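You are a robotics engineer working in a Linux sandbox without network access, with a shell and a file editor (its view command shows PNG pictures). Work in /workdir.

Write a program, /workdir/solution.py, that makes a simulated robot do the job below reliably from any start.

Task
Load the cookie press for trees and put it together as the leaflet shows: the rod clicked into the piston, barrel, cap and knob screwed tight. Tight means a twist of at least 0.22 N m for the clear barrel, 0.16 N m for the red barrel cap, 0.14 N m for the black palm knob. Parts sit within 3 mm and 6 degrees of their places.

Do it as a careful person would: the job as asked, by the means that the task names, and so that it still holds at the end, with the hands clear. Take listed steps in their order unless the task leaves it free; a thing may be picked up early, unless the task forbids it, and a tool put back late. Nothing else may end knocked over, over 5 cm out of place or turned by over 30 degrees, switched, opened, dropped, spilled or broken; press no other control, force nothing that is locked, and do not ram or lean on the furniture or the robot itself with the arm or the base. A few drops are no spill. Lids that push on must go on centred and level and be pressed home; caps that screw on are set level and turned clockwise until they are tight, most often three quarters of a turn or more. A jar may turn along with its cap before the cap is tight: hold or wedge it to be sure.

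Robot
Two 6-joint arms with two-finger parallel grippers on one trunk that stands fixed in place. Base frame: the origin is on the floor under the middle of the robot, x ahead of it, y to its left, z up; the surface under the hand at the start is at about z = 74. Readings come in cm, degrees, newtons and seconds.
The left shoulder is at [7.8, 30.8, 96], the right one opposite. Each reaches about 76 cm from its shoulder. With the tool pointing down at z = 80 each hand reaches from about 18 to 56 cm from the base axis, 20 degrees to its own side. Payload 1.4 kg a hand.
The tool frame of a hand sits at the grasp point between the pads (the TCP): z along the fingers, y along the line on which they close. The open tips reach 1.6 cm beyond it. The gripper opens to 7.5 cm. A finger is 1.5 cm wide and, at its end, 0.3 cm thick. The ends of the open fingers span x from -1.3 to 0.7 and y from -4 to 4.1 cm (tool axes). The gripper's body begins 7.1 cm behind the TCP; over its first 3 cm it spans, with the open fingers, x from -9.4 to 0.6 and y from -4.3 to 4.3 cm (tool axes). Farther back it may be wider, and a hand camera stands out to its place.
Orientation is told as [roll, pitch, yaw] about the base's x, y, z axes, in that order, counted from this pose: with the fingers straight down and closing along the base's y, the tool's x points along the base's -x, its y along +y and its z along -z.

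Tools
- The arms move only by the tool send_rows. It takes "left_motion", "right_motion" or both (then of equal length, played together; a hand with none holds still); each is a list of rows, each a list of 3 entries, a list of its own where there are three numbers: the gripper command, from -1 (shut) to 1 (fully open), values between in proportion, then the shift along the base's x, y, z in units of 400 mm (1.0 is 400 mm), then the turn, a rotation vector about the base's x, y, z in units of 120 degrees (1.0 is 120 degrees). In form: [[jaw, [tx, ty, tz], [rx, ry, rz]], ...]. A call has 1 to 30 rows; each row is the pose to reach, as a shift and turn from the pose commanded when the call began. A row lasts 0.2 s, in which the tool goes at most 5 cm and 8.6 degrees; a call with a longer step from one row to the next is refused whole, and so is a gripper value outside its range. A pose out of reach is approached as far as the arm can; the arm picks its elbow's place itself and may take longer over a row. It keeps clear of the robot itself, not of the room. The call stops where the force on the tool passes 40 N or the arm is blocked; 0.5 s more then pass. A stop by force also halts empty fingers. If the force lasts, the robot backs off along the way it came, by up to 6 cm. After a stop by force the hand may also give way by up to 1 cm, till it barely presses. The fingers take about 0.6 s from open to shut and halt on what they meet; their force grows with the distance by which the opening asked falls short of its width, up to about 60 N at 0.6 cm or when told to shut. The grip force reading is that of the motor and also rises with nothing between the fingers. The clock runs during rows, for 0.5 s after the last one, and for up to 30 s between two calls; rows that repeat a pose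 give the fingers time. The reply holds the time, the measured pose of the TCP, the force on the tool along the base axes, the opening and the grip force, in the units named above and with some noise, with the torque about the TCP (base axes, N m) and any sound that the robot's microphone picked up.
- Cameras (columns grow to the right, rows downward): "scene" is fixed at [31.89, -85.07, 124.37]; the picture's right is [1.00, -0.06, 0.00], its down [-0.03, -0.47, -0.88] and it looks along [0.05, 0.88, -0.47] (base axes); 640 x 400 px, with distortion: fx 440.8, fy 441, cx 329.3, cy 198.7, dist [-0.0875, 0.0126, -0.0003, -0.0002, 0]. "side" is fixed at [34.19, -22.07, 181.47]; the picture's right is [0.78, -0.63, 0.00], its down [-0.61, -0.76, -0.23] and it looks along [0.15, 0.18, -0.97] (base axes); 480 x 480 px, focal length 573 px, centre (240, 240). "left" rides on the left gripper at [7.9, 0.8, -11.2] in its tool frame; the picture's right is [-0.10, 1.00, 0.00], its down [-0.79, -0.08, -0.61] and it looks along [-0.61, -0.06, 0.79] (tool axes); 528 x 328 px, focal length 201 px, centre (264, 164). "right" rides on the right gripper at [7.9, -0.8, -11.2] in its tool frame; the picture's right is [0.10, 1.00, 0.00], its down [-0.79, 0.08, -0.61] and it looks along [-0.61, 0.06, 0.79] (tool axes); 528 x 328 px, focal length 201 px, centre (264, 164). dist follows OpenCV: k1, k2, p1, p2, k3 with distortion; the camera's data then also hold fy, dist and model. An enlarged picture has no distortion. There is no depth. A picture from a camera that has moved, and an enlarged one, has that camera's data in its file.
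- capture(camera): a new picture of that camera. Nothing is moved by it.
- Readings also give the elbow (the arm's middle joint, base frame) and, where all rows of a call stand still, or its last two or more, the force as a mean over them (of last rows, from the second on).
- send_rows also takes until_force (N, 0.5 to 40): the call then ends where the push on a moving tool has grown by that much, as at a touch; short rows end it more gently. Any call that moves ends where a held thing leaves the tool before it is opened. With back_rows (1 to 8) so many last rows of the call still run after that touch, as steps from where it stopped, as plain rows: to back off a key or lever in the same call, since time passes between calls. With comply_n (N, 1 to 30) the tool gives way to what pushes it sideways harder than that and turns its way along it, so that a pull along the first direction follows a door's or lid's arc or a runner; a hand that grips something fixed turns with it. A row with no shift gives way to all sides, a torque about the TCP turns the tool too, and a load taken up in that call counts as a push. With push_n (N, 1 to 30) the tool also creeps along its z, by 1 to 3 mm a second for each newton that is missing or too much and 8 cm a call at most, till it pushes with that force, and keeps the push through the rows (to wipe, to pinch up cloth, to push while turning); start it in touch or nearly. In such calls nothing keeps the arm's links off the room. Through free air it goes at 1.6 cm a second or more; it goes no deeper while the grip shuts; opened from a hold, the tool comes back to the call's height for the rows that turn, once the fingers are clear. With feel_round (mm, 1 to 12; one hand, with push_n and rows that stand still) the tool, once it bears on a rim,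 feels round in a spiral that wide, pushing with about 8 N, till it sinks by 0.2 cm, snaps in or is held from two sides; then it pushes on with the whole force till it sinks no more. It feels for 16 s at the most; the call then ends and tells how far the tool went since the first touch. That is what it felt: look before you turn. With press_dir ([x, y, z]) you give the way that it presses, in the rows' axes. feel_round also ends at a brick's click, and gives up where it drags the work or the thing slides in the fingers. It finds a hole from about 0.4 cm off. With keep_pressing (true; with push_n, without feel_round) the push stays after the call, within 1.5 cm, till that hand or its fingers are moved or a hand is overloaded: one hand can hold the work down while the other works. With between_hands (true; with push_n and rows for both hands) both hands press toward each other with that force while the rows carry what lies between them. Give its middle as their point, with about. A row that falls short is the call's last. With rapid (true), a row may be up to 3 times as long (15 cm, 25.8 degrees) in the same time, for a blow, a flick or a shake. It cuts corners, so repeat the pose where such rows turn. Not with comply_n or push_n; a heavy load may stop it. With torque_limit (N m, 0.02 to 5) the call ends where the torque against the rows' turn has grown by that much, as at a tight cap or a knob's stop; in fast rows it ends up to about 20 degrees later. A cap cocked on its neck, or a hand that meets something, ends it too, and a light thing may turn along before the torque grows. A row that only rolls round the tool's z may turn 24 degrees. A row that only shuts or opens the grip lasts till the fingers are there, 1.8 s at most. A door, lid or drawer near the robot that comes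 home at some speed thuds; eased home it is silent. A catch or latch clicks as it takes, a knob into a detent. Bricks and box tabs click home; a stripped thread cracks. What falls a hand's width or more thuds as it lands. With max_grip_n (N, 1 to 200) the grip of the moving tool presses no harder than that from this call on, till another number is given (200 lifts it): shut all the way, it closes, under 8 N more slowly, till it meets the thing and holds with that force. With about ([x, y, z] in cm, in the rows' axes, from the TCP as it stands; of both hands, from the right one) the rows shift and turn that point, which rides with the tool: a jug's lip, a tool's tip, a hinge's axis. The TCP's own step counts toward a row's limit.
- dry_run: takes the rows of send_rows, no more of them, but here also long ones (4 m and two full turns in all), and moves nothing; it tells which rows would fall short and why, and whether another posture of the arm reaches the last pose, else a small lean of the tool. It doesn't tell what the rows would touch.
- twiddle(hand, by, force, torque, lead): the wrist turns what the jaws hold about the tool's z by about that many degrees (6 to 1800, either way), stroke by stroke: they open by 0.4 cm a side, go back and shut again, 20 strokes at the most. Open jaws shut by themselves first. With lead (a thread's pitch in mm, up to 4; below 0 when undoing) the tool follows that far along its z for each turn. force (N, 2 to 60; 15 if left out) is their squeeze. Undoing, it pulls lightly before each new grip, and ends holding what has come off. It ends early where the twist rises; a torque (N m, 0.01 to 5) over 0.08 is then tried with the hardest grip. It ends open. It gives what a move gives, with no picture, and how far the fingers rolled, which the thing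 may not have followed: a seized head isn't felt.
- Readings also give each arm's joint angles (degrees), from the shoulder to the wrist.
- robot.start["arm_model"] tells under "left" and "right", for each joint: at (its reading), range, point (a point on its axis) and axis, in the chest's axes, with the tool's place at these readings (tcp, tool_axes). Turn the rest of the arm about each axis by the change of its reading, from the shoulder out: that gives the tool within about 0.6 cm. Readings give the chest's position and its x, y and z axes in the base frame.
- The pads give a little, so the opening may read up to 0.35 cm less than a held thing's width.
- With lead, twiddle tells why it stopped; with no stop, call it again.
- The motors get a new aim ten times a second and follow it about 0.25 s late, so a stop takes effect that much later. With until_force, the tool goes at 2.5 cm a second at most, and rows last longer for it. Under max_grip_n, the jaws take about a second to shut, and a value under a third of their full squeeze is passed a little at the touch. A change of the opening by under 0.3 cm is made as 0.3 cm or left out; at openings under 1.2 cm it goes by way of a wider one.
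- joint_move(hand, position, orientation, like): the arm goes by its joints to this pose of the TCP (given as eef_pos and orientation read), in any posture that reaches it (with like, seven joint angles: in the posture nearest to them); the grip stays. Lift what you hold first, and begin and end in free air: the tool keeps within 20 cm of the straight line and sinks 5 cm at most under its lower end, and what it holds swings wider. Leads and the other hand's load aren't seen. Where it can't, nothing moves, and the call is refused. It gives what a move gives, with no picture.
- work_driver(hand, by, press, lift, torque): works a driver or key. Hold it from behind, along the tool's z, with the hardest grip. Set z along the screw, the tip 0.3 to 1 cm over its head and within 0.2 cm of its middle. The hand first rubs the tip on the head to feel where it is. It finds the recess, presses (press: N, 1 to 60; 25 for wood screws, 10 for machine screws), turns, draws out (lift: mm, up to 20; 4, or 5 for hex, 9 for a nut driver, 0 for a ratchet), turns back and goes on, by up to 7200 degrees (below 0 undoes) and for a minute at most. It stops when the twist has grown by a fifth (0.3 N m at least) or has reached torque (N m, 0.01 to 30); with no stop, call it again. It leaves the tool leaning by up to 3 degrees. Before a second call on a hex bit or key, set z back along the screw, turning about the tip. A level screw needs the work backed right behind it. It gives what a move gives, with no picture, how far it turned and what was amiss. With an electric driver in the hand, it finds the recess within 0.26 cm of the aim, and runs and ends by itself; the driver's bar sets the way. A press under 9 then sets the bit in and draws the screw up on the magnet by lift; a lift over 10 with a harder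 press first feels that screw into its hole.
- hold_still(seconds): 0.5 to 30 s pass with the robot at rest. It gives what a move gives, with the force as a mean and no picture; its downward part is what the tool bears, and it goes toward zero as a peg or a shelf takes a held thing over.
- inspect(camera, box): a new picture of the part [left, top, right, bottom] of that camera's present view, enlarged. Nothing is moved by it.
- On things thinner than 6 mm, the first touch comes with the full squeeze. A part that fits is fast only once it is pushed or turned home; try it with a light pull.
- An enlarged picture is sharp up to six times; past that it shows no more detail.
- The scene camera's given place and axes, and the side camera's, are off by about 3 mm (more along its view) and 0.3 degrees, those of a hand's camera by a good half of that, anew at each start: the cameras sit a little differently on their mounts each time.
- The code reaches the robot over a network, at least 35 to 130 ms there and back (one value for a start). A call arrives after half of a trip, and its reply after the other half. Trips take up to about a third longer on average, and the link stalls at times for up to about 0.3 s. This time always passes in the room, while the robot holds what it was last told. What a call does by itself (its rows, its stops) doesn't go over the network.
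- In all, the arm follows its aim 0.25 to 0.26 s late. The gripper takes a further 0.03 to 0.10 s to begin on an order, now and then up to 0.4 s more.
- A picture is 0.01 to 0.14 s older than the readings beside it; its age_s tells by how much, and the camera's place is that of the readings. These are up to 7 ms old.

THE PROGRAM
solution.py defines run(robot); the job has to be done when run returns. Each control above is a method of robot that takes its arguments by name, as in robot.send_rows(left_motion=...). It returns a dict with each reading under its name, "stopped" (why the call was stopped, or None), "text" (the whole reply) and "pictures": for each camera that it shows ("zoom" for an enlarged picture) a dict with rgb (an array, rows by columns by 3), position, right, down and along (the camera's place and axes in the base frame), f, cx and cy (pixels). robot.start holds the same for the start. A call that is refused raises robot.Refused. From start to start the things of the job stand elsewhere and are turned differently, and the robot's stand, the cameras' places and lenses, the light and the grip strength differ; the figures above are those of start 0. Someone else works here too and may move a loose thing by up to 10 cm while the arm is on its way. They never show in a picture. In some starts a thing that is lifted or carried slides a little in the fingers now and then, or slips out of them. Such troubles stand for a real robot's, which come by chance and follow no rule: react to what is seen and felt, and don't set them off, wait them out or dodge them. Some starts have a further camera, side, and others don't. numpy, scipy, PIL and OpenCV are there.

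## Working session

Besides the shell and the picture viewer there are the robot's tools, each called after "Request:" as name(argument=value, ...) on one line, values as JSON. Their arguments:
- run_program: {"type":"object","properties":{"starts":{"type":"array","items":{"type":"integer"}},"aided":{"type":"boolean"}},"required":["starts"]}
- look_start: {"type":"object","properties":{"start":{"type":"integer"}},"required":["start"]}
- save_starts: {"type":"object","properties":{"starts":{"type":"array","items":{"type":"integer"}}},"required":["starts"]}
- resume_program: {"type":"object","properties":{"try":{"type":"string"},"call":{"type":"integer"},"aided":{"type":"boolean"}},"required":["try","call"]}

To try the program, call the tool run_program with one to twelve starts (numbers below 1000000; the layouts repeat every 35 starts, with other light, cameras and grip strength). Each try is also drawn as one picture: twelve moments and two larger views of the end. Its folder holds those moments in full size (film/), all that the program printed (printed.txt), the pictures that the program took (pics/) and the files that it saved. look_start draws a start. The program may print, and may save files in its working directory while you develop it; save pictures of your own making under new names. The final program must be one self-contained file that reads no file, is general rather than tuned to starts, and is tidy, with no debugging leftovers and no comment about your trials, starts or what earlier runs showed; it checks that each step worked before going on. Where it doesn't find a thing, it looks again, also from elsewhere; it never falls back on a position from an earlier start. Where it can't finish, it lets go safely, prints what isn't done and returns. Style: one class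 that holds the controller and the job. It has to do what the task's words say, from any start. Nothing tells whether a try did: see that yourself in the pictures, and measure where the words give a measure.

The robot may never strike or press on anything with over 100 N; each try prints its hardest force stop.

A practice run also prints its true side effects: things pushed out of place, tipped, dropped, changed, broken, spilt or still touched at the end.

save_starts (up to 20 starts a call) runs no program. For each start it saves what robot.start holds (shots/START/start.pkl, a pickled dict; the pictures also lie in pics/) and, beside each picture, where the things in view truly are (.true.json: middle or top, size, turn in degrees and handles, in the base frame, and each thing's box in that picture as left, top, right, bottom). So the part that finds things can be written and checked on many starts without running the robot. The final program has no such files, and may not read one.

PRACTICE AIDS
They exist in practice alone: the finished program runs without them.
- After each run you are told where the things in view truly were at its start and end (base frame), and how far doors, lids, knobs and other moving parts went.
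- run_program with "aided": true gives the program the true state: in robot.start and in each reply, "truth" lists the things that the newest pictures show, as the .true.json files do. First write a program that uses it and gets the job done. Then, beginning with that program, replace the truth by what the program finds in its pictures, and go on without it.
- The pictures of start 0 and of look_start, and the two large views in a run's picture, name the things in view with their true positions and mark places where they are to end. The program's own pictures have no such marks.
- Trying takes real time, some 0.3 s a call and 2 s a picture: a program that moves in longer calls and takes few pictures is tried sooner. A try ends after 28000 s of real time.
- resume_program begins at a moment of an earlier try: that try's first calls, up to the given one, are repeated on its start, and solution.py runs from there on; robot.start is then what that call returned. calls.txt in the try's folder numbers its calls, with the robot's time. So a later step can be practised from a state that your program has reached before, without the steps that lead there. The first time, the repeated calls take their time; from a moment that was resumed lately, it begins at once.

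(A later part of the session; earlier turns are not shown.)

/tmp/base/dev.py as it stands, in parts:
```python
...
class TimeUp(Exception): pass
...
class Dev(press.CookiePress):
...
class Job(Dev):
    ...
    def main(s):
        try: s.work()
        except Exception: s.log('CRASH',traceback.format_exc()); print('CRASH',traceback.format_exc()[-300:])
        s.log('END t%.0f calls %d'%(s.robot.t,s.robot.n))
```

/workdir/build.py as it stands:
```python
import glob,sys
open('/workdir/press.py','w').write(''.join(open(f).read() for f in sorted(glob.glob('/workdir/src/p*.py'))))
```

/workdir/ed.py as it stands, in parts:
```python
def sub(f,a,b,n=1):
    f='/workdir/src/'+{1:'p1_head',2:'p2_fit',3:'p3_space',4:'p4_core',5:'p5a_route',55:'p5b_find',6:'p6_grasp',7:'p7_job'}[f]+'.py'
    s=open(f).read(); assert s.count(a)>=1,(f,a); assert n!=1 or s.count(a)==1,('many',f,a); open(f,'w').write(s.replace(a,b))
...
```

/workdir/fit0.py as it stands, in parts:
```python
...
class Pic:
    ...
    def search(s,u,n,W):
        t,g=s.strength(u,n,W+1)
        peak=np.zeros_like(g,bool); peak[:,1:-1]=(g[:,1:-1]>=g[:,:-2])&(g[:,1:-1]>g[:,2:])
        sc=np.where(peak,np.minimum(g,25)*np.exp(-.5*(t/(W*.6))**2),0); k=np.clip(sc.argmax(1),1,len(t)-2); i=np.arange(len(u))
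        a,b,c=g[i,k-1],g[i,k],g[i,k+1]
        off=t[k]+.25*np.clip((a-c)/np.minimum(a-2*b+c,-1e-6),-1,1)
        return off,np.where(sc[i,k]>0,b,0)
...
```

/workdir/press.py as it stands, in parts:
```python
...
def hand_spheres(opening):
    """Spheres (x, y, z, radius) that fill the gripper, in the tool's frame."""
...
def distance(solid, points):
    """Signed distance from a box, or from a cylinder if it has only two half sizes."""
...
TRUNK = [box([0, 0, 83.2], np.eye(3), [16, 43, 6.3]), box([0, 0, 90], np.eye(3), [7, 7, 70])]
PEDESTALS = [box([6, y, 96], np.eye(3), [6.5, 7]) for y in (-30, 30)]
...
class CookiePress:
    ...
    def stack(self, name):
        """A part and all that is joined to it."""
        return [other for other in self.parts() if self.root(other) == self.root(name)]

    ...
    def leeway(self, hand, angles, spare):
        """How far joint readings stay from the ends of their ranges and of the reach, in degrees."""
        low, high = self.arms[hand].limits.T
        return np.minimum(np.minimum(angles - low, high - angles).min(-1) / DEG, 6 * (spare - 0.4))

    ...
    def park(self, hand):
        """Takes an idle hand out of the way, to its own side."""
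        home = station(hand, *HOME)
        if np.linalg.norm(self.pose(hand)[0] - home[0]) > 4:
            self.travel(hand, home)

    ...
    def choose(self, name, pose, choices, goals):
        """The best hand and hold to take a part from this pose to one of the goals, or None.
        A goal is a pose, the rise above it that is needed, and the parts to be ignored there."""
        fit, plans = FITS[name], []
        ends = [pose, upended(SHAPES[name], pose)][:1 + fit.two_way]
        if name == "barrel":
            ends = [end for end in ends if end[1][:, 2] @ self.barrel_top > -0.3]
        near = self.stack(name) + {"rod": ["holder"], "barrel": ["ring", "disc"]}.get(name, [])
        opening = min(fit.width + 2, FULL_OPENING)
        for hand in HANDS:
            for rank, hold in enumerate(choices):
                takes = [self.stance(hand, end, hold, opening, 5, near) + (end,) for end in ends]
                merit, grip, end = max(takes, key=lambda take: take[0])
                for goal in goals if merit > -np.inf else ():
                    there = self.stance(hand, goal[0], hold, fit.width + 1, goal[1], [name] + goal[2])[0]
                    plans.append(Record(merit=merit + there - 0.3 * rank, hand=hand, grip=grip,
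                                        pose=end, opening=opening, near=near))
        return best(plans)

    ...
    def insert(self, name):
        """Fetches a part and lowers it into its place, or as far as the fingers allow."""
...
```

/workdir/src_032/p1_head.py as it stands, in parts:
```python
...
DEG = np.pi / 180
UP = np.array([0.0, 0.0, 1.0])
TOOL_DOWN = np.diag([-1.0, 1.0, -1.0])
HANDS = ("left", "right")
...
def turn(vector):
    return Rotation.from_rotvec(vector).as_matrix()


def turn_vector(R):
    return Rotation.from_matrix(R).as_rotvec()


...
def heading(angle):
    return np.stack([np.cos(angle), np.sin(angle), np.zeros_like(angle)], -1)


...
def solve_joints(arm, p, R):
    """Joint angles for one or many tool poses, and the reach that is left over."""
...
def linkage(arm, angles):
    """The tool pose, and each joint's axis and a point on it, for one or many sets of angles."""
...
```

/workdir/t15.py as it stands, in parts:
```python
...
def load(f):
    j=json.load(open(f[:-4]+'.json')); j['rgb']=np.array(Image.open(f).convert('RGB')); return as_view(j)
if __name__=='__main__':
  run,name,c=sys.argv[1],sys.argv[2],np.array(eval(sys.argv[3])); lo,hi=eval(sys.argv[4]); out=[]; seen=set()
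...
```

View /workdir/v/m.png

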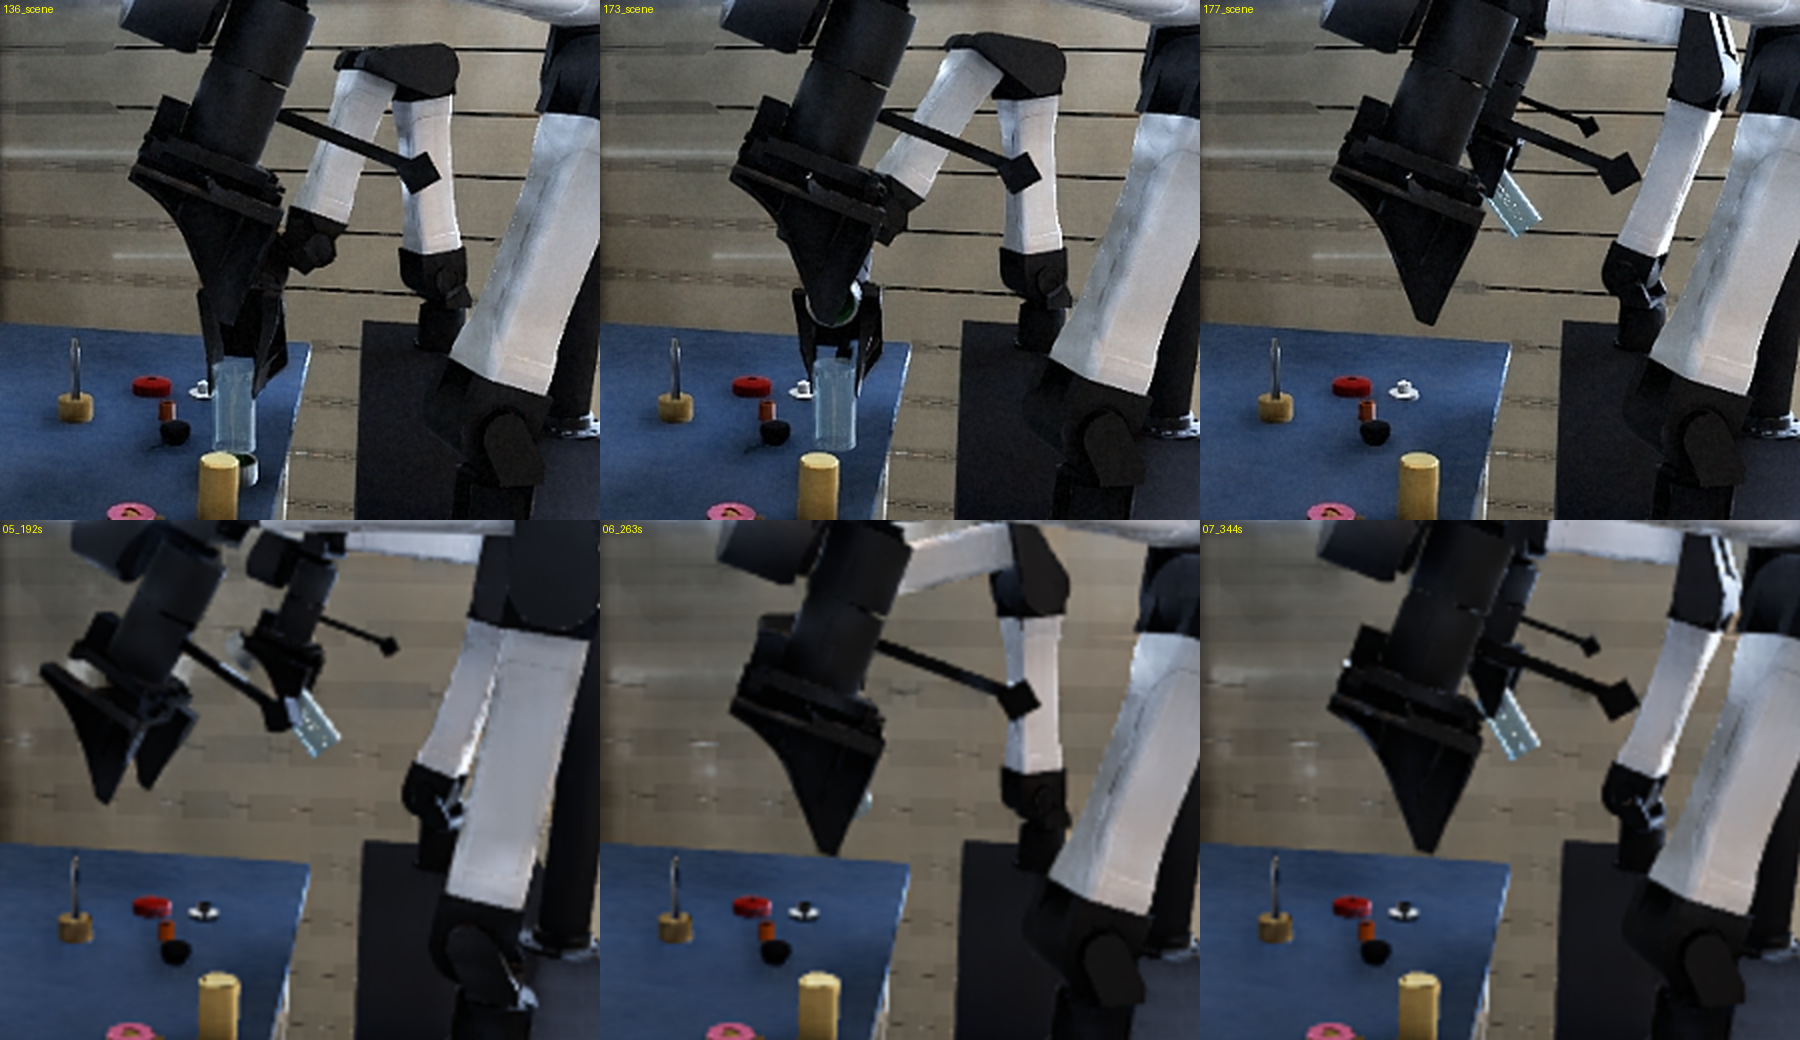

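```bash
cd /workdir; cat ed.py; cat lg; cat ev; python - <<'E'
from ed import *
sub(6,'''near = self.stack(name) + {"rod": ["holder"], "barrel": ["ring", "disc"]}.get(name, [])''','''near = self.stack(name) + ["holder"] * (name == "rod")''')
E
python build.py; grep -n "dry_run" *.py | head; grep -rhn "SHORT" runs/03[3-5]*/log.txt | cut -c1-330 | head -8
cat > solution.py <<'E'
import sys; sys.path.insert(0,'/workdir')
from dev import *
class J(Job):
    def attempt(s,title,step,*a):
        if title=='clear the hands': return True
        return super().attempt(title,step,*a)
    def recover(s):
        s.nrec=s.__dict__.get('nrec',0)+1
        if s.nrec>2: raise TimeUp()
        super().recover()
def run(robot):
    s=J(robot); s.until=2; s.main()
E
```

```text
def sub(f,a,b,n=1):
    f='/workdir/src/'+{1:'p1_head',2:'p2_fit',3:'p3_space',4:'p4_core',5:'p5a_route',55:'p5b_find',6:'p6_grasp',7:'p7_job'}[f]+'.py'
    s=open(f).read(); assert s.count(a)>=1,(f,a); assert n!=1 or s.count(a)==1,('many',f,a); open(f,'w').write(s.replace(a,b))
def method(f,name,new):
    import re
    f='/workdir/src/'+{1:'p1_head',2:'p2_fit',3:'p3_space',4:'p4_core',5:'p5a_route',55:'p5b_find',6:'p6_grasp',7:'p7_job'}[f]+'.py'
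    s=open(f).read(); m=re.search(r'^( *)def %s\(.*\n(?:(?:\1 .*)?\n)*'%name,s,re.M); assert m,name
    body=m[0]; tail=body[len(body.rstrip('\n')):]
    open(f,'w').write(s[:m.start()]+(new.strip('\n')+tail if new else '')+s[m.end():])
#!/bin/bash
grep -v " none " $1/log.txt | sed -e 's/ d\[[^]]*\] r\[[^]]*\]//' -e 's/ 0\.[0-9]*s$//' -e 's/the force on the tool changed by as much as was/FORCE/' | cut -c1-${3:-190} | tail -n +${2:-1}
#!/bin/bash
# events of runs: ./ev 025
for d in /workdir/runs/$1_*; do echo "== $(basename $d)"; grep -E "^(TROUBLE|CRASH|END|FORGET|REFUSED|SHORT|STALE|STEP${2:-XX})" $d/log.txt | cut -c1-${3:-170} | uniq | head -${4:-14}; done
686:SHORT []
689:SHORT []
691:SHORT []
693:SHORT []
695:SHORT []
697:SHORT []
699:SHORT []
```

Request:
run_program(starts=[22,27])

```text
start 22: the program ran to its end; ended at 92 s after 77 calls; force stops 0; side effects: none; picture: runs/039_start22/film.png
truly, at the start (base frame, cm): foot ring middle [22.0, -3.3, 75.3], turned 173.0 degrees; green tree disc middle [29.4, 20.7, 76.3], turned -90.0 degrees; dough log middle [53.9, 20.6, 77.8], turned -19.0 degrees; white piston middle [55.7, -6.8, 75.1], turned 72.0 degrees; orange stop collar middle [45.9, -42.1, 75.2], turned 164.0 degrees; clear barrel middle [41.2, 6.3, 76.6], turned 162.0 degrees; steel rod middle [45.0, -22.0, 80.1], turned -90.0 degrees; red barrel cap middle [25.7, -25.3, 75.0], turned -117.0 degrees; black palm knob middle [38.6, -23.0, 75.4], turned -148.0 degrees; pink heart disc middle [29.0, 12.5, 76.3], turned -90.0 degrees; yellow star disc middle [29.0, 29.5, 76.3], turned -90.0 degrees; white coaster middle [44.0, 25.0, 74.3], turned -90.0 degrees
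truly, at the end (base frame, cm): foot ring middle [22.0, -3.3, 75.3], turned 173.0 degrees; green tree disc middle [29.4, 20.7, 76.3], turned -90.0 degrees; dough log middle [53.9, 20.6, 77.8], turned -19.0 degrees; white piston middle [55.7, -6.8, 75.1], turned 72.0 degrees; orange stop collar middle [45.9, -42.1, 75.2], turned 164.0 degrees; clear barrel middle [41.2, 6.3, 76.6], turned 162.0 degrees; steel rod middle [45.0, -22.0, 80.1], turned -90.0 degrees; red barrel cap middle [25.7, -25.3, 75.0], turned -117.0 degrees; black palm knob middle [38.6, -23.0, 75.4], turned -148.0 degrees; pink heart disc middle [29.0, 12.5, 76.3], turned -90.0 degrees; yellow star disc middle [29.0, 29.5, 76.3], turned -90.0 degrees; white coaster middle [44.0, 25.0, 74.3], turned -90.0 degrees
Trouble with 'stand the foot ring up': the right hand shut to 0.0 cm instead of 5.9
Trouble with 'stand the foot ring up': the right arm was stopped on its way
Trouble with 'stand the foot ring up': the left hand shut to 0.0 cm instead of 5.9
CRASH attempt
    return super().attempt(title,logged,*a)
           ~~~~~~~~~~~~~~~^^^^^^^^^^^^^^^^^
  File "/workdir/press.py", line 2066, in attempt
    self.recover()
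    ~~~~~~~~~~~~^^
  File "solution.py", line 9, in recover
    if s.nrec>2: raise TimeUp()
                 ^^^^^^^^^^^^^^
dev.TimeUp

start 27: the program ran to its end; ended at 69 s after 58 calls; force stops 0; side effects: none; picture: runs/039_start27/film.png
truly, at the start (base frame, cm): foot ring middle [22.6, 2.6, 75.3], turned -125.0 degrees; green tree disc middle [29.0, 36.2, 76.3], turned -93.0 degrees; dough log middle [57.1, 41.9, 77.8], turned -54.0 degrees; white piston middle [30.0, -8.5, 75.1], turned 33.0 degrees; orange stop collar middle [26.4, -23.1, 75.2], turned 13.0 degrees; clear barrel middle [50.3, 14.7, 76.6], turned -16.0 degrees; steel rod middle [45.0, -7.0, 80.1], turned -90.0 degrees; red barrel cap middle [45.1, 1.7, 75.0], turned 161.0 degrees; black palm knob middle [41.4, -16.2, 75.4], turned 12.0 degrees; pink heart disc middle [29.0, 27.5, 76.3], turned -90.0 degrees; yellow star disc middle [29.0, 44.5, 76.3], turned -90.0 degrees
truly, at the end (base frame, cm): foot ring middle [22.6, 2.6, 75.3], turned -125.0 degrees; green tree disc middle [29.0, 36.2, 76.3], turned -93.0 degrees; dough log middle [57.1, 41.9, 77.8], turned -54.0 degrees; white piston middle [30.0, -8.5, 75.1], turned 33.0 degrees; orange stop collar middle [26.4, -23.1, 75.2], turned 13.0 degrees; clear barrel middle [50.3, 14.7, 76.6], turned -16.0 degrees; steel rod middle [45.0, -7.0, 80.1], turned -90.0 degrees; red barrel cap middle [45.1, 1.7, 75.0], turned 161.0 degrees; black palm knob middle [41.4, -16.2, 75.4], turned 12.0 degrees; pink heart disc middle [29.0, 27.5, 76.3], turned -90.0 degrees; yellow star disc middle [29.0, 44.5, 76.3], turned -90.0 degrees; white coaster middle [44.0, 40.0, 74.3], turned -90.0 degrees
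Trouble with 'stand the foot ring up': the right arm was stopped on its way
Trouble with 'stand the foot ring up': the right hand shut to 0.0 cm instead of 5.9
Trouble with 'stand the foot ring up': the right arm was stopped on its way
CRASH attempt
    return super().attempt(title,logged,*a)
           ~~~~~~~~~~~~~~~^^^^^^^^^^^^^^^^^
  File "/workdir/press.py", line 2066, in attempt
    self.recover()
    ~~~~~~~~~~~~^^
  File "solution.py", line 9, in recover
    if s.nrec>2: raise TimeUp()
                 ^^^^^^^^^^^^^^
dev.TimeUp
```

```bash
cd /workdir; grep -v "^  @" runs/039_start22/log.txt | cut -c1-260 | sed -n '8,48p'; grep -E "TAKE|SHORT" runs/039_start27/log.txt | cut -c1-300 | uniq | head
```

```text
#28 t34 send r n6 j1.00 d[ 0.88 12.22 -6.07]  p [27.34, -26.0, 100.42] F [-1.5, -1.6, -0.4] T [-0.01, 0.02, 0.09] w 7.49 g 0.0  
#30 t38 send r n6 j1.00 d[9.15 2.35 5.42]  p [36.23, -23.49, 105.52] F [0.5, -0.5, -1.5] T [0.0, -0.05, -0.02] w 7.49 g 0.1  
#32 t41 send r n6 j1.00 d[ -9.72 -14.31   0.29]  p [26.57, -37.78, 105.88] F [2.3, 0.1, 2.2] T [0.0, 0.0, -0.03] w 7.49 g 0.1  
CHECKPOINT 1 call 32
STEP 1 stand the foot ring up t41 wall 1
FETCH ring
TAKE ring right merit 7.4 tool z [-0.1  -0.24 -0.97]
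#33 t42 send r n2 j1.00 d[0. 0. 0.]  p [26.57, -37.78, 105.87] F [0.7, 0.4, 0.0] T [0.0, -0.02, -0.02] w 7.49 g 0.0  
#34 t46 send r n13 j1.00 d[ -4.97  34.65 -24.69]  p [21.38, -3.11, 81.51] F [-2.3, -4.5, 0.2] T [0.06, 0.02, 0.01] w 7.49 g 0.0  
#38 t48 send r n4 j1.00 d[-0.1   0.2  -3.91]  p [21.49, -3.0, 80.99] F [-0.5, 0.1, 0.7] T [-0.01, 0.02, -0.01] w 7.49 g 0.0  {'right hand out of reach, approached as far as the arm can': "row 2 (row 2: the arm would meet the robot's body; short by 1.4 cm and 0
SHORT []
#40 t49 send r n10 j1.00 d[-0.16  0.08 -4.64]  p [21.53, -3.02, 81.01] F [0.2, -0.6, 0.0] T [-0.03, 0.0, -0.02] w 7.49 g 0.0  {'right hand out of reach, approached as far as the arm can': "row 1 (row 1: the arm would meet the robot's body; short by 0.3 cm and 
SHORT []
#41 t50 send r n4 j1.00 d[-0.15  0.06 -4.63]  p [21.53, -3.02, 81.0] F [0.3, -0.7, 1.0] T [-0.04, 0.0, -0.05] w 7.49 g 0.1  {'right hand out of reach, approached as far as the arm can': "row 1 (row 1: the arm would meet the robot's body; short by 0.9 cm and 0.
SHORT []
#42 t50 send r n4 j1.00 d[-0.15  0.06 -4.62]  p [21.53, -3.03, 81.0] F [-0.4, -0.6, 0.5] T [-0.01, 0.02, 0.01] w 7.49 g 0.1  {'right hand out of reach, approached as far as the arm can': "row 1 (row 1: the arm would meet the robot's body; short by 0.7 cm and 0
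SHORT []
#43 t51 send r n4 j1.00 d[-0.15  0.07 -4.62]  p [21.53, -3.03, 81.0] F [-0.2, -0.7, 0.7] T [-0.01, 0.02, -0.02] w 7.49 g 0.1  {'right hand out of reach, approached as far as the arm can': "row 1 (row 1: the arm would meet the robot's body; short by 0.8 cm and 
SHORT []
#44 t52 send r n4 j1.00 d[-0.15  0.07 -4.62]  p [21.53, -3.03, 81.0] F [-0.2, -0.6, 1.2] T [0.01, 0.05, -0.03] w 7.49 g 0.2  {'right hand out of reach, approached as far as the arm can': "row 1 (row 1: the arm would meet the robot's body; short by 0.8 cm and 0
SHORT []
#45 t53 send r n4 j1.00 d[-0.15  0.07 -4.62]  p [21.52, -3.03, 81.0] F [-0.6, 0.2, -0.1] T [-0.02, 0.02, 0.01] w 7.49 g 0.0  {'right hand out of reach, approached as far as the arm can': "row 1 (row 1: the arm would meet the robot's body; short by 0.8 cm and 0
SHORT []
#46 t54 send r n4 j1.00 d[-0.14  0.07 -4.62]  p [21.52, -3.03, 81.0] F [-0.2, 0.5, -0.3] T [0.0, 0.03, 0.01] w 7.49 g 0.1  {'right hand out of reach, approached as far as the arm can': "row 1 (row 1: the arm would meet the robot's body; short by 0.8 cm and 0.0
SHORT []
#47 t55 send r n4 j1.00 d[-0.14  0.07 -4.62]  p [21.52, -3.03, 80.99] F [-0.3, 0.6, 0.7] T [0.0, 0.02, -0.04] w 7.49 g 0.1  {'right hand out of reach, approached as far as the arm can': "row 1 (row 1: the arm would meet the robot's body; short by 0.8 cm and 0.
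SHORT []
#48 t56 send r n4 j1.00 d[-0.14  0.07 -4.61]  p [21.52, -3.04, 80.99] F [-0.2, -0.3, 0.1] T [0.0, -0.02, 0.05] w 7.49 g 0.0  {'right hand out of reach, approached as far as the arm can': "row 1 (row 1: the arm would meet the robot's body; short by 0.7 cm and 0
SHORT []
#49 t56 send r n4 j1.00 d[-0.14  0.08 -4.61]  p [21.52, -3.04, 80.99] F [-0.5, -0.6, 0.4] T [0.01, 0.03, -0.02] w 7.49 g 0.1  {'right hand out of reach, approached as far as the arm can': "row 1 (row 1: the arm would meet the robot's body; short by 0.7 cm and 
SHORT []
#50 t57 send r n4 j1.00 d[-0.14  0.08 -4.61]  p [21.52, -3.04, 80.99] F [-0.2, 0.2, 0.1] T [-0.01, 0.01, 0.03] w 7.49 g 0.1  {'right hand out of reach, approached as far as the arm can': "row 1 (row 1: the arm would meet the robot's body; short by 0.8 cm and 0
SHORT []
#51 t61 send r n2 j-1.00 d[0. 0. 0.] {'max_grip_n': 30} p [21.49, -3.11, 80.82] F [-0.3, -0.5, 0.3] T [-0.01, -0.03, -0.02] w 0.0 g 35.3  
TROUBLE the right hand shut to 0.0 cm instead of 5.9 | clasp:1463 < take:1491 < take:95 < fetch:1602 < fetch:119 < place_ring:2045
#52 t62 send l n2 j1.00 d[0. 0. 0.]  p [26.53, 38.67, 107.02] F [1.4, 0.3, -0.2] T [0.01, 0.02, 0.02] w 7.49 g 0.0  
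#53 t63 send r n2 j-0.33 d[0. 0. 0.]  p [21.49, -3.11, 80.82] F [0.3, -0.1, -1.5] T [0.0, 0.0, 0.0] w 2.48 g 0.0  
FETCH ring
TAKE ring right merit 7.9 tool z [-0.  0. -1.]
#54 t65 send r n2 j1.00 d[0. 0. 0.]  p [21.49, -3.11, 80.82] F [-0.5, 0.5, -0.2] T [0.0, 0.0, -0.02] w 7.49 g 0.0  
#55 t66 send r n4 j1.00 d[-0.11  0.02  0.53]  p [21.49, -3.11, 80.82] F [0.5, 0.4, 0.4] T [0.01, 0.01, 0.03] w 7.49 g 0.1  {'right hand out of reach, approached as far as the arm can': "row 1 (row 1: the arm would meet the robot's body; short by 0.1 cm and 3.0
TAKE ring right merit 8.0 tool z [ 0. -0. -1.]
SHORT []
TAKE ring right merit 8.4 tool z [ 0. -0. -1.]
SHORT []
TAKE ring right merit 9.0 tool z [-0. -0. -1.]
SHORT []
```

```bash
cd /workdir; sed -n '/^def linkage/,/^def true_tool/p' src/p1_head.py | head -120; grep -n "def joint_readings" -A22 src/p1_head.py; cat > solution.py <<'E'
import sys; sys.path.insert(0,'/workdir')
from dev import *
def run(robot):
    s=Dev(robot); rng=np.random.default_rng(int(abs(robot.start['left_eef_pos'][0])*100)); out=[]; t0=time.time()
    for h in HANDS: s.park(h)
    while time.time()-t0<200 and len(out)<400:
        h=HANDS[rng.integers(2)]; a=s.arms[h]; side=1 if h=='left' else -1
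        y=side*rng.uniform(-15,50); z=rng.choice([rng.uniform(75,78),rng.uniform(75,86),rng.uniform(80,102)])
        tilt=rng.choice([0,rng.uniform(0,45),rng.uniform(0,45),rng.uniform(45,80)])*DEG
        R=turn(heading(rng.uniform(0,2*np.pi))*tilt)@turn(UP*rng.uniform(-np.pi,np.pi))@TOOL_DOWN
        xs=np.linspace(36,10,14); P=np.c_[xs,0*xs+y,0*xs+z]
        ang,spare=solve_joints(a,P,np.tile(R,(14,1,1))); lee=s.leeway(h,ang,spare)
        if lee[0]<3 or (lee[:9]<1).any() or abs(np.diff(ang[:9],axis=0)).max()>20*DEG: continue
        n=14 if (lee>=1).all() else np.argmax(lee<1)
        mid=solve_joints(a,np.array([32,y*.7+side*9,104.]),R)[0]
        ch=linkage(a,np.vstack([np.linspace(a.angles,mid,9)[1:],np.linspace(mid,ang[0],5)[1:]]))
        poses=list(zip(ch.p,ch.R))+[(p,R) for p in P[1:n]]
        jaw=rng.choice([1.,1.,0.,-1.])
        rows=[[float(jaw),((p-a.read[0])/40).tolist(),(turn_vector(Q@a.read[1].T)/(120*DEG)).tolist()] for p,Q in poses]
        try: r=robot.dry_run(**{h+'_motion':rows})
        except robot.Refused as e:
            if len(out)<20: print('refused',e)
            continue
        if len(out)<4: print(r['text'][:900]); print(r.keys())
        out.append(dict(hand=h,jaw=jaw,poses=poses,text=r['text'],n=n))
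    pickle.dump((out,s.arms,robot.start['chest position']),open('dry.pkl','wb')); print(len(out),time.time()-t0)
E
```

```text
def linkage(arm, angles):
    """The tool pose, and each joint's axis and a point on it, for one or many sets of angles."""
    a = [angles[..., k, None] for k in range(6)]
    out, hinge = heading(angles[..., 0]), heading(angles[..., 0] + np.pi / 2)

    def link(angle):
        return np.sin(angle) * out + np.cos(angle) * UP

    foot = arm.foot + 0 * out
    shoulder = foot + arm.shoulder * out
    elbow = shoulder + arm.upper * link(a[1])
    knuckle = elbow + arm.fore * link(a[1] + a[2])
    drop = link(a[1] + a[2] + a[3])
    wrist = knuckle + arm.drop * drop
    side_axis = np.cross(drop, hinge)
    z = np.cos(a[4]) * drop + np.sin(a[4]) * np.cross(side_axis, drop)
    y = np.cos(a[5]) * np.cross(side_axis, z) + np.sin(a[5]) * side_axis
    R = np.stack([np.cross(y, z), y, z], -1)
    return Record(p=wrist + R @ arm.tcp, R=R,
                  axes=np.stack([UP + 0 * out, hinge, hinge, hinge, side_axis, z], -2),
                  points=np.stack([foot, shoulder, elbow, knuckle, wrist, wrist], -2))


def weight_torques(chain):
    """Roughly what the arm's own weight puts on each joint, in N m."""
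    _, shoulder, elbow, knuckle, wrist, _ = np.moveaxis(chain.points, -2, 0)
    loads = [(1, 12, (shoulder + elbow) / 2), (2, 10, (elbow + knuckle) / 2),
             (3, 5, wrist), (5, 8, wrist + 4.6 * chain.R[..., 2])]
    return sum(dot(np.cross(at[..., None, :] - chain.points, -UP), chain.axes)
               * (np.arange(6) <= last) * newtons / 100 for last, newtons, at in loads)


# An arm's errors: offset, sag per N m and play of each joint, then shift and turn of its foot.
PLAY = np.array([0.1, 0.1, 0.15, 0.25, 0.25, 0.3]) * DEG
ARM_SPREAD = np.r_[np.array([0.8, 0.8, 0.8, 3, 3, 3]) * DEG,
                   np.array([0, 0.05, 0.08, 0.4, 0.6, 0.1]) * DEG,
                   PLAY, [0.5] * 3, [0.25 * DEG] * 3]
ARM_TYPICAL = np.r_[np.zeros(6), np.array([0, 0.07, 0.1, 0.8, 1.3, 0]) * DEG, np.zeros(12)]


def joint_errors(arm, angles):
    torques = weight_torques(linkage(arm, angles))
    return arm.error[:6] + arm.error[6:12] * torques + arm.error[12:18], torques


def true_tool(arm, angles):
339:def joint_readings(arm, p, R):
340-    """What the joints read when the tool truly is at one or many poses, and the spare reach."""
341-    back = turn(-arm.error[21:])
342-    true, spare = solve_joints(arm, (p - arm.error[18:21] - arm.foot) @ back.T + arm.foot, back @ R)
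343-    return true - joint_errors(arm, true - joint_errors(arm, true)[0])[0], spare
344-
345-
346-GIVE = np.array([0.72, 0.79, 0.82, 6.5, 7, 5.7]) * DEG  # how far each joint yields per N m
347-
348-
349-def pressing(arm, angles, force, torque=np.zeros(3)):
350-    """The joint readings to ask for so that the tool, held up at these, exerts a force and a torque."""
351-    chain = linkage(arm, angles)
352-    return angles + GIVE * (np.cross(chain.axes, chain.p[..., None, :] - chain.points) @ force / 100
353-                            + chain.axes @ torque)
354-
355-
356-def within_reach(arm, p, R):
357-    """Joint readings for many tool poses, with the tool leant outwards where the wrist needs that."""
358-    for _ in range(15):
359-        angles = joint_readings(arm, p, R)[0]
360-        excess = np.clip(angles[:, 3:4] - arm.limits[3, 1] + 2 * DEG, 0, 10 * DEG)
361-        if not excess.any():
```

Request:
run_program(starts=[22,27])

```text
start 22: the program ran to its end; ended at 52 s after 373 calls; force stops 0; side effects: none; picture: runs/040_start22/film.png
truly, at the start (base frame, cm): foot ring middle [22.0, -3.3, 75.3], turned 173.0 degrees; green tree disc middle [29.4, 20.7, 76.3], turned -90.0 degrees; dough log middle [53.9, 20.6, 77.8], turned -19.0 degrees; white piston middle [55.7, -6.8, 75.1], turned 72.0 degrees; orange stop collar middle [45.9, -42.1, 75.2], turned 164.0 degrees; clear barrel middle [41.2, 6.3, 76.6], turned 162.0 degrees; steel rod middle [45.0, -22.0, 80.1], turned -90.0 degrees; red barrel cap middle [25.7, -25.3, 75.0], turned -117.0 degrees; black palm knob middle [38.6, -23.0, 75.4], turned -148.0 degrees; pink heart disc middle [29.0, 12.5, 76.3], turned -90.0 degrees; yellow star disc middle [29.0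, 29.5, 76.3], turned -90.0 degrees; white coaster middle [44.0, 25.0, 74.3], turned -90.0 degrees
truly, at the end (base frame, cm): foot ring middle [22.0, -3.3, 75.3], turned 173.0 degrees; green tree disc middle [29.4, 20.7, 76.3], turned -90.0 degrees; dough log middle [53.9, 20.6, 77.8], turned -19.0 degrees; white piston middle [55.7, -6.8, 75.1], turned 72.0 degrees; orange stop collar middle [45.9, -42.1, 75.2], turned 164.0 degrees; clear barrel middle [41.2, 6.3, 76.6], turned 162.0 degrees; steel rod middle [45.0, -22.0, 80.1], turned -90.0 degrees; red barrel cap middle [25.7, -25.3, 75.0], turned -117.0 degrees; black palm knob middle [38.6, -23.0, 75.4], turned -148.0 degrees; yellow star disc middle [29.0, 29.5, 76.3], turned -90.0 degrees; white coaster middle [44.0, 25.0, 74.3], turned -90.0 degrees; pink heart disc middle [29.0, 12.5, 76.3], turned -90.0 degrees
right hand would fall short: row 3, 4, 5, 6, 7, 8, 9, 10, 11, 20, 21, 22, 23, 24, 25 (row 3: joint 4 at its end (1 is at the shoulder); short by 2.6 cm and 12.0 degrees; no clear posture reaches the last pose from here)
dict_keys(['stopped', 'text', 'right hand would fall short', 'pictures'])
right hand would fall short: row 7, 8, 19, 20, 21, 22, 23, 24, 25 (row 7: joint 4 at its end (1 is at the shoulder); short by 3.0 cm and 10.0 degrees; no clear posture reaches the last pose from here)
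dict_keys(['stopped', 'text', 'right hand would fall short', 'pictures'])
left hand would fall short: row 8, 17, 18, 19, 20, 21, 22, 23, 24, 25 (row 8: joint 4 at its end (1 is at the shoulder); short by 3.6 cm and 18.0 degrees; no clear posture reaches the last pose from here)
dict_keys(['stopped', 'text', 'left hand would fall short', 'pictures'])
left hand would fall short: row 8, 22, 23, 24, 25 (row 8: joint 4 at its end (1 is at the shoulder); short by 1.5 cm and 6.0 degrees; no clear posture reaches the last pose from here)
dict_keys(['stopped', 'text', 'left hand would fall short', 'pictures'])
371 200.4356551170349

start 27: the program ran to its end; ended at 49 s after 383 calls; force stops 0; side effects: none; picture: runs/040_start27/film.png
truly, at the start (base frame, cm): foot ring middle [22.6, 2.6, 75.3], turned -125.0 degrees; green tree disc middle [29.0, 36.2, 76.3], turned -93.0 degrees; dough log middle [57.1, 41.9, 77.8], turned -54.0 degrees; white piston middle [30.0, -8.5, 75.1], turned 33.0 degrees; orange stop collar middle [26.4, -23.1, 75.2], turned 13.0 degrees; clear barrel middle [50.3, 14.7, 76.6], turned -16.0 degrees; steel rod middle [45.0, -7.0, 80.1], turned -90.0 degrees; red barrel cap middle [45.1, 1.7, 75.0], turned 161.0 degrees; black palm knob middle [41.4, -16.2, 75.4], turned 12.0 degrees; pink heart disc middle [29.0, 27.5, 76.3], turned -90.0 degrees; yellow star disc middle [29.0, 44.5, 76.3], turned -90.0 degrees
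truly, at the end (base frame, cm): foot ring middle [22.6, 2.6, 75.3], turned -125.0 degrees; green tree disc middle [29.0, 36.2, 76.3], turned -93.0 degrees; dough log middle [57.1, 41.9, 77.8], turned -54.0 degrees; white piston middle [30.0, -8.5, 75.1], turned 33.0 degrees; orange stop collar middle [26.4, -23.1, 75.2], turned 13.0 degrees; clear barrel middle [50.3, 14.7, 76.6], turned -16.0 degrees; steel rod middle [45.0, -7.0, 80.1], turned -90.0 degrees; red barrel cap middle [45.1, 1.7, 75.0], turned 161.0 degrees; black palm knob middle [41.4, -16.2, 75.4], turned 12.0 degrees; yellow star disc middle [29.0, 44.5, 76.3], turned -90.0 degrees; pink heart disc middle [29.0, 27.5, 76.3], turned -90.0 degrees; white coaster middle [44.0, 40.0, 74.3], turned -90.0 degrees
every row is in reach
dict_keys(['stopped', 'text', 'every row is in reach', 'pictures'])
left hand would fall short: row 5, 6, 7, 8, 9, 19, 20, 21 (row 5: joint 4 at its end (1 is at the shoulder); short by 1.0 cm and 1.0 degrees; no clear posture reaches the last pose from here)
dict_keys(['stopped', 'text', 'left hand would fall short', 'pictures'])
right hand would fall short: row 5, 6, 7, 8, 9, 19, 20, 21, 22, 23, 24, 25 (row 5: joint 4 at its end (1 is at the shoulder); short by 3.6 cm and 12.0 degrees; no clear posture reaches the last pose from here)
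dict_keys(['stopped', 'text', 'right hand would fall short', 'pictures'])
left hand would fall short: row 6, 7, 8, 18, 19, 20, 21, 22, 23, 24, 25 (row 6: joint 4 at its end (1 is at the shoulder); short by 1.1 cm and 4.0 degrees; no clear posture reaches the last pose from here)
dict_keys(['stopped', 'text', 'left hand would fall short', 'pictures'])
381 200.46859860420227
```

```bash
cd /workdir; cat > dr.py <<'E'
from dev import *
import re,collections
S=[]; why=collections.Counter()
for k in (22,27):
    out,arms,chest=pickle.load(open('runs/040_start%d/dry.pkl'%k,'rb'))
    for o in out:
        m=re.search(r'short: row ([\d, ]+) \(row (\d+): (.*?); short by ([\d.]+) cm',o['text'])
        rows=[int(v) for v in m[1].split(',')] if m else []
        if m: why[m[3]]+=1
        if 12 in rows or 13 in rows and 11 in rows: continue
        late=[r for r in rows if r>12]; first=late[0] if late else None
        P=o['poses']; free=P[(first-2) if first else -1]; hit=P[first-1] if first else None
        exact=None
        if first and int(m[2])==first:
            if 'body' not in m[3]: hit=None
            else: exact=(hit[0]+[float(m[4]),0,0],hit[1])
        S.append(Record(hand=o['hand'],arm=arms[o['hand']],jaw=o['jaw'],free=free,hit=hit,exact=exact,k=k))
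if __name__=='__main__':
    print(why,len(S),sum(s.exact is not None for s in S),arms['left'].foot,chest)
    import matplotlib; matplotlib.use('Agg'); import matplotlib.pyplot as plt
    f,ax=plt.subplots(1,3,figsize=(18,6))
    V=[s for s in S if s.hit is not None and s.free[1][2,2]<-.985]
    yaw=np.array([np.degrees(np.arctan2(s.free[1][1,0]*(1 if s.hand=='left' else -1),-s.free[1][0,0])) for s in V]); x=np.array([s.exact[0][0] if s.exact else s.free[0][0]-1 for s in V]); z=np.array([s.free[0][2] for s in V]); y=np.array([abs(s.free[0][1]) for s in V])
    plt.colorbar(ax[0].scatter(yaw,x,c=z,cmap='jet')); plt.colorbar(ax[1].scatter(z,x,c=abs(yaw),cmap='jet')); plt.colorbar(ax[2].scatter(y,x,c=z,cmap='jet')); plt.tight_layout(); plt.savefig('v/m.png',dpi=80)
E
python dr.py
```

```text
Counter({'joint 4 at its end (1 is at the shoulder)': 495, "the arm would meet the robot's body": 204, 'joint 6 at its end (1 is at the shoulder)': 5, 'the arm would meet the other arm': 1}) 748 203 [ 6.01 30.01 96.  ] [0.01, 0.01, 96.0]Traceback (most recent call last):
  File "/workdir/dr.py", line 20, in <module>
    import matplotlib; matplotlib.use('Agg'); import matplotlib.pyplot as plt
    ^^^^^^^^^^^^^^^^^
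ModuleNotFoundError: No module named 'matplotlib'
```

```bash
cd /workdir; cat > dr2.py <<'E'
from dr import *
V=[s for s in S if s.exact is not None]
V.sort(key=lambda s:s.exact[1][2,2])
for s in V[:62]:
    p,R=s.exact
    print(s.hand[0],'j%+d'%s.jaw,'x%.1f y%5.1f z%.1f'%tuple(p),'tilt %.0f'%np.degrees(np.arccos(-R[2,2])),'toolx yaw %4.0f'%np.degrees(np.arctan2(R[1,0],R[0,0])))
E
python dr2.py | sort -k9 -n | awk '{printf "%s%s", $0, (NR%2?"   |   ":"\n")}'
```

```text
l j+0 x13.0 y 45.8 z81.6 tilt 20 toolx yaw  -96   |   l j+0 x18.7 y 14.3 z85.9 tilt 15 toolx yaw -157
l j+0 x21.5 y 32.7 z85.2 tilt 12 toolx yaw  -90   |   l j+0 x21.6 y 34.0 z84.3 tilt 5 toolx yaw  -80
l j+0 x25.2 y 35.2 z76.1 tilt 19 toolx yaw -118   |   l j+0 x28.1 y  2.6 z77.9 tilt 9 toolx yaw   39
l j+1 x17.7 y 33.1 z91.6 tilt 7 toolx yaw  137   |   l j+1 x18.4 y 43.5 z86.3 tilt 19 toolx yaw  165
l j+1 x19.8 y  1.2 z78.0 tilt 14 toolx yaw  164   |   l j+1 x19.8 y 44.8 z85.7 tilt 11 toolx yaw  140
l j+1 x20.4 y 28.9 z85.5 tilt 5 toolx yaw  116   |   l j+1 x20.7 y 35.5 z85.5 tilt 9 toolx yaw  117
l j+1 x21.0 y 24.4 z87.4 tilt 19 toolx yaw -163   |   l j+1 x21.0 y 33.2 z84.5 tilt 5 toolx yaw   90
l j+1 x21.1 y 10.1 z76.6 tilt 10 toolx yaw -144   |   l j+1 x21.4 y 16.2 z77.0 tilt 2 toolx yaw -136
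l j+1 x21.7 y 26.8 z84.8 tilt 5 toolx yaw   56   |   l j+1 x22.3 y 18.2 z80.9 tilt 11 toolx yaw  110
l j+1 x23.7 y 22.6 z78.3 tilt 19 toolx yaw  111   |   l j+1 x26.1 y 27.3 z75.3 tilt 16 toolx yaw  130
l j+1 x28.4 y  0.1 z77.3 tilt 10 toolx yaw   17   |   l j-1 x17.8 y  1.8 z75.9 tilt 7 toolx yaw  177
l j-1 x19.7 y 32.1 z92.2 tilt 4 toolx yaw  -61   |   l j-1 x21.6 y 28.8 z77.6 tilt 9 toolx yaw -141
l j-1 x22.5 y 12.1 z77.3 tilt 17 toolx yaw -120   |   l j-1 x25.5 y  5.4 z75.3 tilt 7 toolx yaw  169
l j-1 x29.3 y 25.5 z76.0 tilt 17 toolx yaw -147   |   r j+0 x20.8 y-41.4 z85.7 tilt 7 toolx yaw  112
r j+0 x23.3 y-33.4 z76.9 tilt 9 toolx yaw  109   |   r j+0 x26.5 y -9.3 z76.8 tilt 3 toolx yaw  -62
r j+0 x26.7 y-11.2 z79.5 tilt 15 toolx yaw  -61   |   r j+1 x10.6 y-38.4 z94.7 tilt 4 toolx yaw  156
r j+1 x12.4 y-36.7 z93.1 tilt 18 toolx yaw  111   |   r j+1 x18.5 y-43.8 z77.9 tilt 9 toolx yaw -177
r j+1 x19.0 y  8.1 z84.5 tilt 9 toolx yaw -156   |   r j+1 x20.5 y-22.2 z82.9 tilt 3 toolx yaw  138
r j+1 x20.5 y-39.7 z85.1 tilt 2 toolx yaw  127   |   r j+1 x20.8 y-23.4 z86.8 tilt 8 toolx yaw -103
r j+1 x21.3 y-18.1 z77.4 tilt 9 toolx yaw  149   |   r j+1 x21.5 y-11.7 z81.3 tilt 3 toolx yaw  131
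r j+1 x22.3 y-13.8 z77.8 tilt 6 toolx yaw  127   |   r j+1 x22.3 y-25.4 z81.4 tilt 1 toolx yaw -164
r j+1 x22.8 y 10.7 z84.5 tilt 16 toolx yaw  -51   |   r j+1 x22.9 y -8.6 z85.2 tilt 19 toolx yaw  -34
r j+1 x23.3 y-33.9 z76.1 tilt 18 toolx yaw -106   |   r j+1 x24.9 y-24.5 z77.2 tilt 5 toolx yaw   79
r j+1 x26.2 y-47.4 z76.3 tilt 12 toolx yaw  147   |   r j+1 x26.7 y-29.6 z76.7 tilt 20 toolx yaw   65
r j+1 x27.0 y-16.2 z76.7 tilt 16 toolx yaw -171   |   r j+1 x27.6 y-25.3 z81.3 tilt 15 toolx yaw  -52
r j+1 x27.7 y  3.1 z80.3 tilt 16 toolx yaw  -33   |   r j-1 x20.9 y 14.3 z77.9 tilt 13 toolx yaw -153
r j-1 x21.8 y-48.3 z75.2 tilt 11 toolx yaw -138   |   r j-1 x22.0 y-25.5 z82.2 tilt 8 toolx yaw -123
r j-1 x22.0 y-44.2 z82.2 tilt 4 toolx yaw   86   |   r j-1 x24.8 y-44.2 z77.9 tilt 14 toolx yaw   47
r j-1 x25.2 y-19.9 z75.2 tilt 1 toolx yaw  -75   |   r j-1 x25.9 y-25.9 z80.9 tilt 16 toolx yaw  -80
r j-1 x26.2 y-24.8 z82.3 tilt 16 toolx yaw  -72   |   r j-1 x27.0 y-37.9 z75.1 tilt 4 toolx yaw   60
r j-1 x27.9 y-40.1 z75.8 tilt 18 toolx yaw  165   |   r j-1 x28.3 y-11.7 z76.9 tilt 13 toolx yaw  -50
```

```bash
cd /workdir; cat > dr3.py <<'E'
from dr import *
from scipy.optimize import least_squares
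def pts(s,pose):
    a=s.arm; ang=solve_joints(a,*pose)[0]; ch=linkage(a,ang); return ch
E_=[(s,pts(s,s.exact)) for s in S if s.exact is not None]
F_=[(s,pts(s,s.free)) for s in S]; H_=[(s,pts(s,s.hit)) for s in S if s.hit is not None and s.exact is None]
def pack(L): return Record(p=np.array([c.p for _,c in L]),R=np.array([c.R for _,c in L]),J=np.array([c.points for _,c in L]),ax=np.array([c.axes for _,c in L]),jaw=np.array([s.jaw for s,_ in L]),side=np.array([1 if s.hand=='left' else -1 for s,_ in L]))
E,F,H=pack(E_),pack(F_),pack(H_)
def gaps(D,hs,solids):
    c=D.p[:,None]+hs[:,:3]@D.R.transpose(0,2,1); r=hs[:,3]
    _,sh,el,kn,wr,_=np.moveaxis(D.J,1,0)
    links=np.stack([el+t*(kn-el) for t in np.linspace(0,1,6)]+[wr+6.5*D.ax[:,4]],1)
    c=np.concatenate([c,links],1); r=np.r_[r,[4.3]*7]
    G=np.stack([distance(b,c)-r for b in solids],1)
    return G
if __name__=='__main__':
    hs=hand_spheres(7.5); G=gaps(E,hs,TRUNK+PEDESTALS); g=G.min((1,2)); print(np.percentile(g,[0,5,25,50,75,95,100]))
    import collections
    T=collections.defaultdict(list)
    for k in range(len(g)):
        b,j=np.unravel_index(G[k].argmin(),G[k].shape); T[(b,tuple(hs[j,:3].round(0)) if j<len(hs) else j-len(hs))].append(round(g[k],1))
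    for k,v in sorted(T.items(),key=lambda kv:-len(kv[1]))[:34]: print(k[0],np.array(k[1]),len(v),np.array(sorted(v))[::max(1,len(v)//9)])
    for j in (1,0,-1): print(j,np.median(g[E.jaw==j]))
E
python dr3.py
```

```text
[-10.09  -3.35  -2.17  -0.79   0.39   1.03   1.2 ]
0 [  9.  -1. -12.] 40 [-3.4 -3.1 -2.8 -2.6 -1.7 -1.3 -1.  -0.7 -0.   0.4]
0 [  9.   1. -12.] 28 [-3.9 -3.1 -2.9 -2.3 -1.8 -1.1 -0.7 -0.3  0.   0.2]
0 [-8.  5. -6.] 12 [-0.3  0.4  0.8  0.8  0.9  1.   1.   1.1  1.1  1.1  1.2  1.2]
0 [-0. -5. -5.] 9 [-1.2 -0.8 -0.6 -0.2  0.4  0.7  0.7  0.8  1.1]
0 [ -4.   0. -17.] 9 [-2.7 -2.5 -2.5 -2.3 -2.3 -1.6 -1.2 -0.3 -0.2]
0 [ -4.   0. -19.] 8 [-2.9 -2.9 -2.8 -2.1 -1.9 -1.8 -0.9  0.4]
0 [-0.  5. -6.] 8 [-1.3 -1.  -0.6  0.2  0.5  0.5  1.   1.1]
0 [-8. -5. -6.] 7 [0.7 0.8 0.9 0.9 1.  1.  1. ]
0 [-8.  5. -5.] 5 [-3.4 -2.4 -2.2 -1.2  0.7]
0 [-0. -5. -6.] 5 [0.1 0.7 0.9 1.  1. ]
3 [  9.  -1. -12.] 5 [-3.7 -3.5 -3.4 -3.2 -2.8]
3 [  9.   1. -12.] 4 [-1.5 -1.1 -0.8 -0.8]
0 5 4 [-3.4 -2.5 -1.4 -0.5]
0 [-0.  5. -5.] 4 [0.  0.1 0.8 0.9]
0 [ -4.   0. -14.] 3 [-1.4 -0.5  0.4]
0 [-1.  4. -8.] 3 [-0.6  0.   0.2]
0 [-8. -4. -8.] 3 [0.6 0.8 0.8]
2 [  9.  -1. -12.] 3 [-2.5 -2.3  0.3]
0 [-0. -5. -4.] 3 [-1.3 -1.  -0.4]
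0 [-0.  5. -4.] 2 [-1.8 -0.3]
0 [-8.  4. -8.] 2 [0.4 0.5]
2 [-8.  5. -6.] 2 [0.  0.6]
2 [ -4.   0. -19.] 2 [-3.  -2.9]
0 [-8. -5. -5.] 2 [-0.6  0.8]
0 [-2.  5. -6.] 2 [-1.4  1. ]
0 [-2. -5. -6.] 2 [0.6 1.1]
2 [  9.   1. -12.] 2 [-1.7 -0.5]
0 [-5. -5. -6.] 1 [-0.6]
0 [-0. -4.  1.] 1 [-0.]
0 [-7.  5. -5.] 1 [-1.8]
0 [1. 4. 1.] 1 [-0.7]
0 [-0.  4.  1.] 1 [-3.4]
0 [-6. -5. -4.] 1 [-2.3]
1 [  9.   1. -12.] 1 [-2.8]
1 -0.7973335781210902
0 -0.6143526915426567
-1 -0.8046049014797092
```

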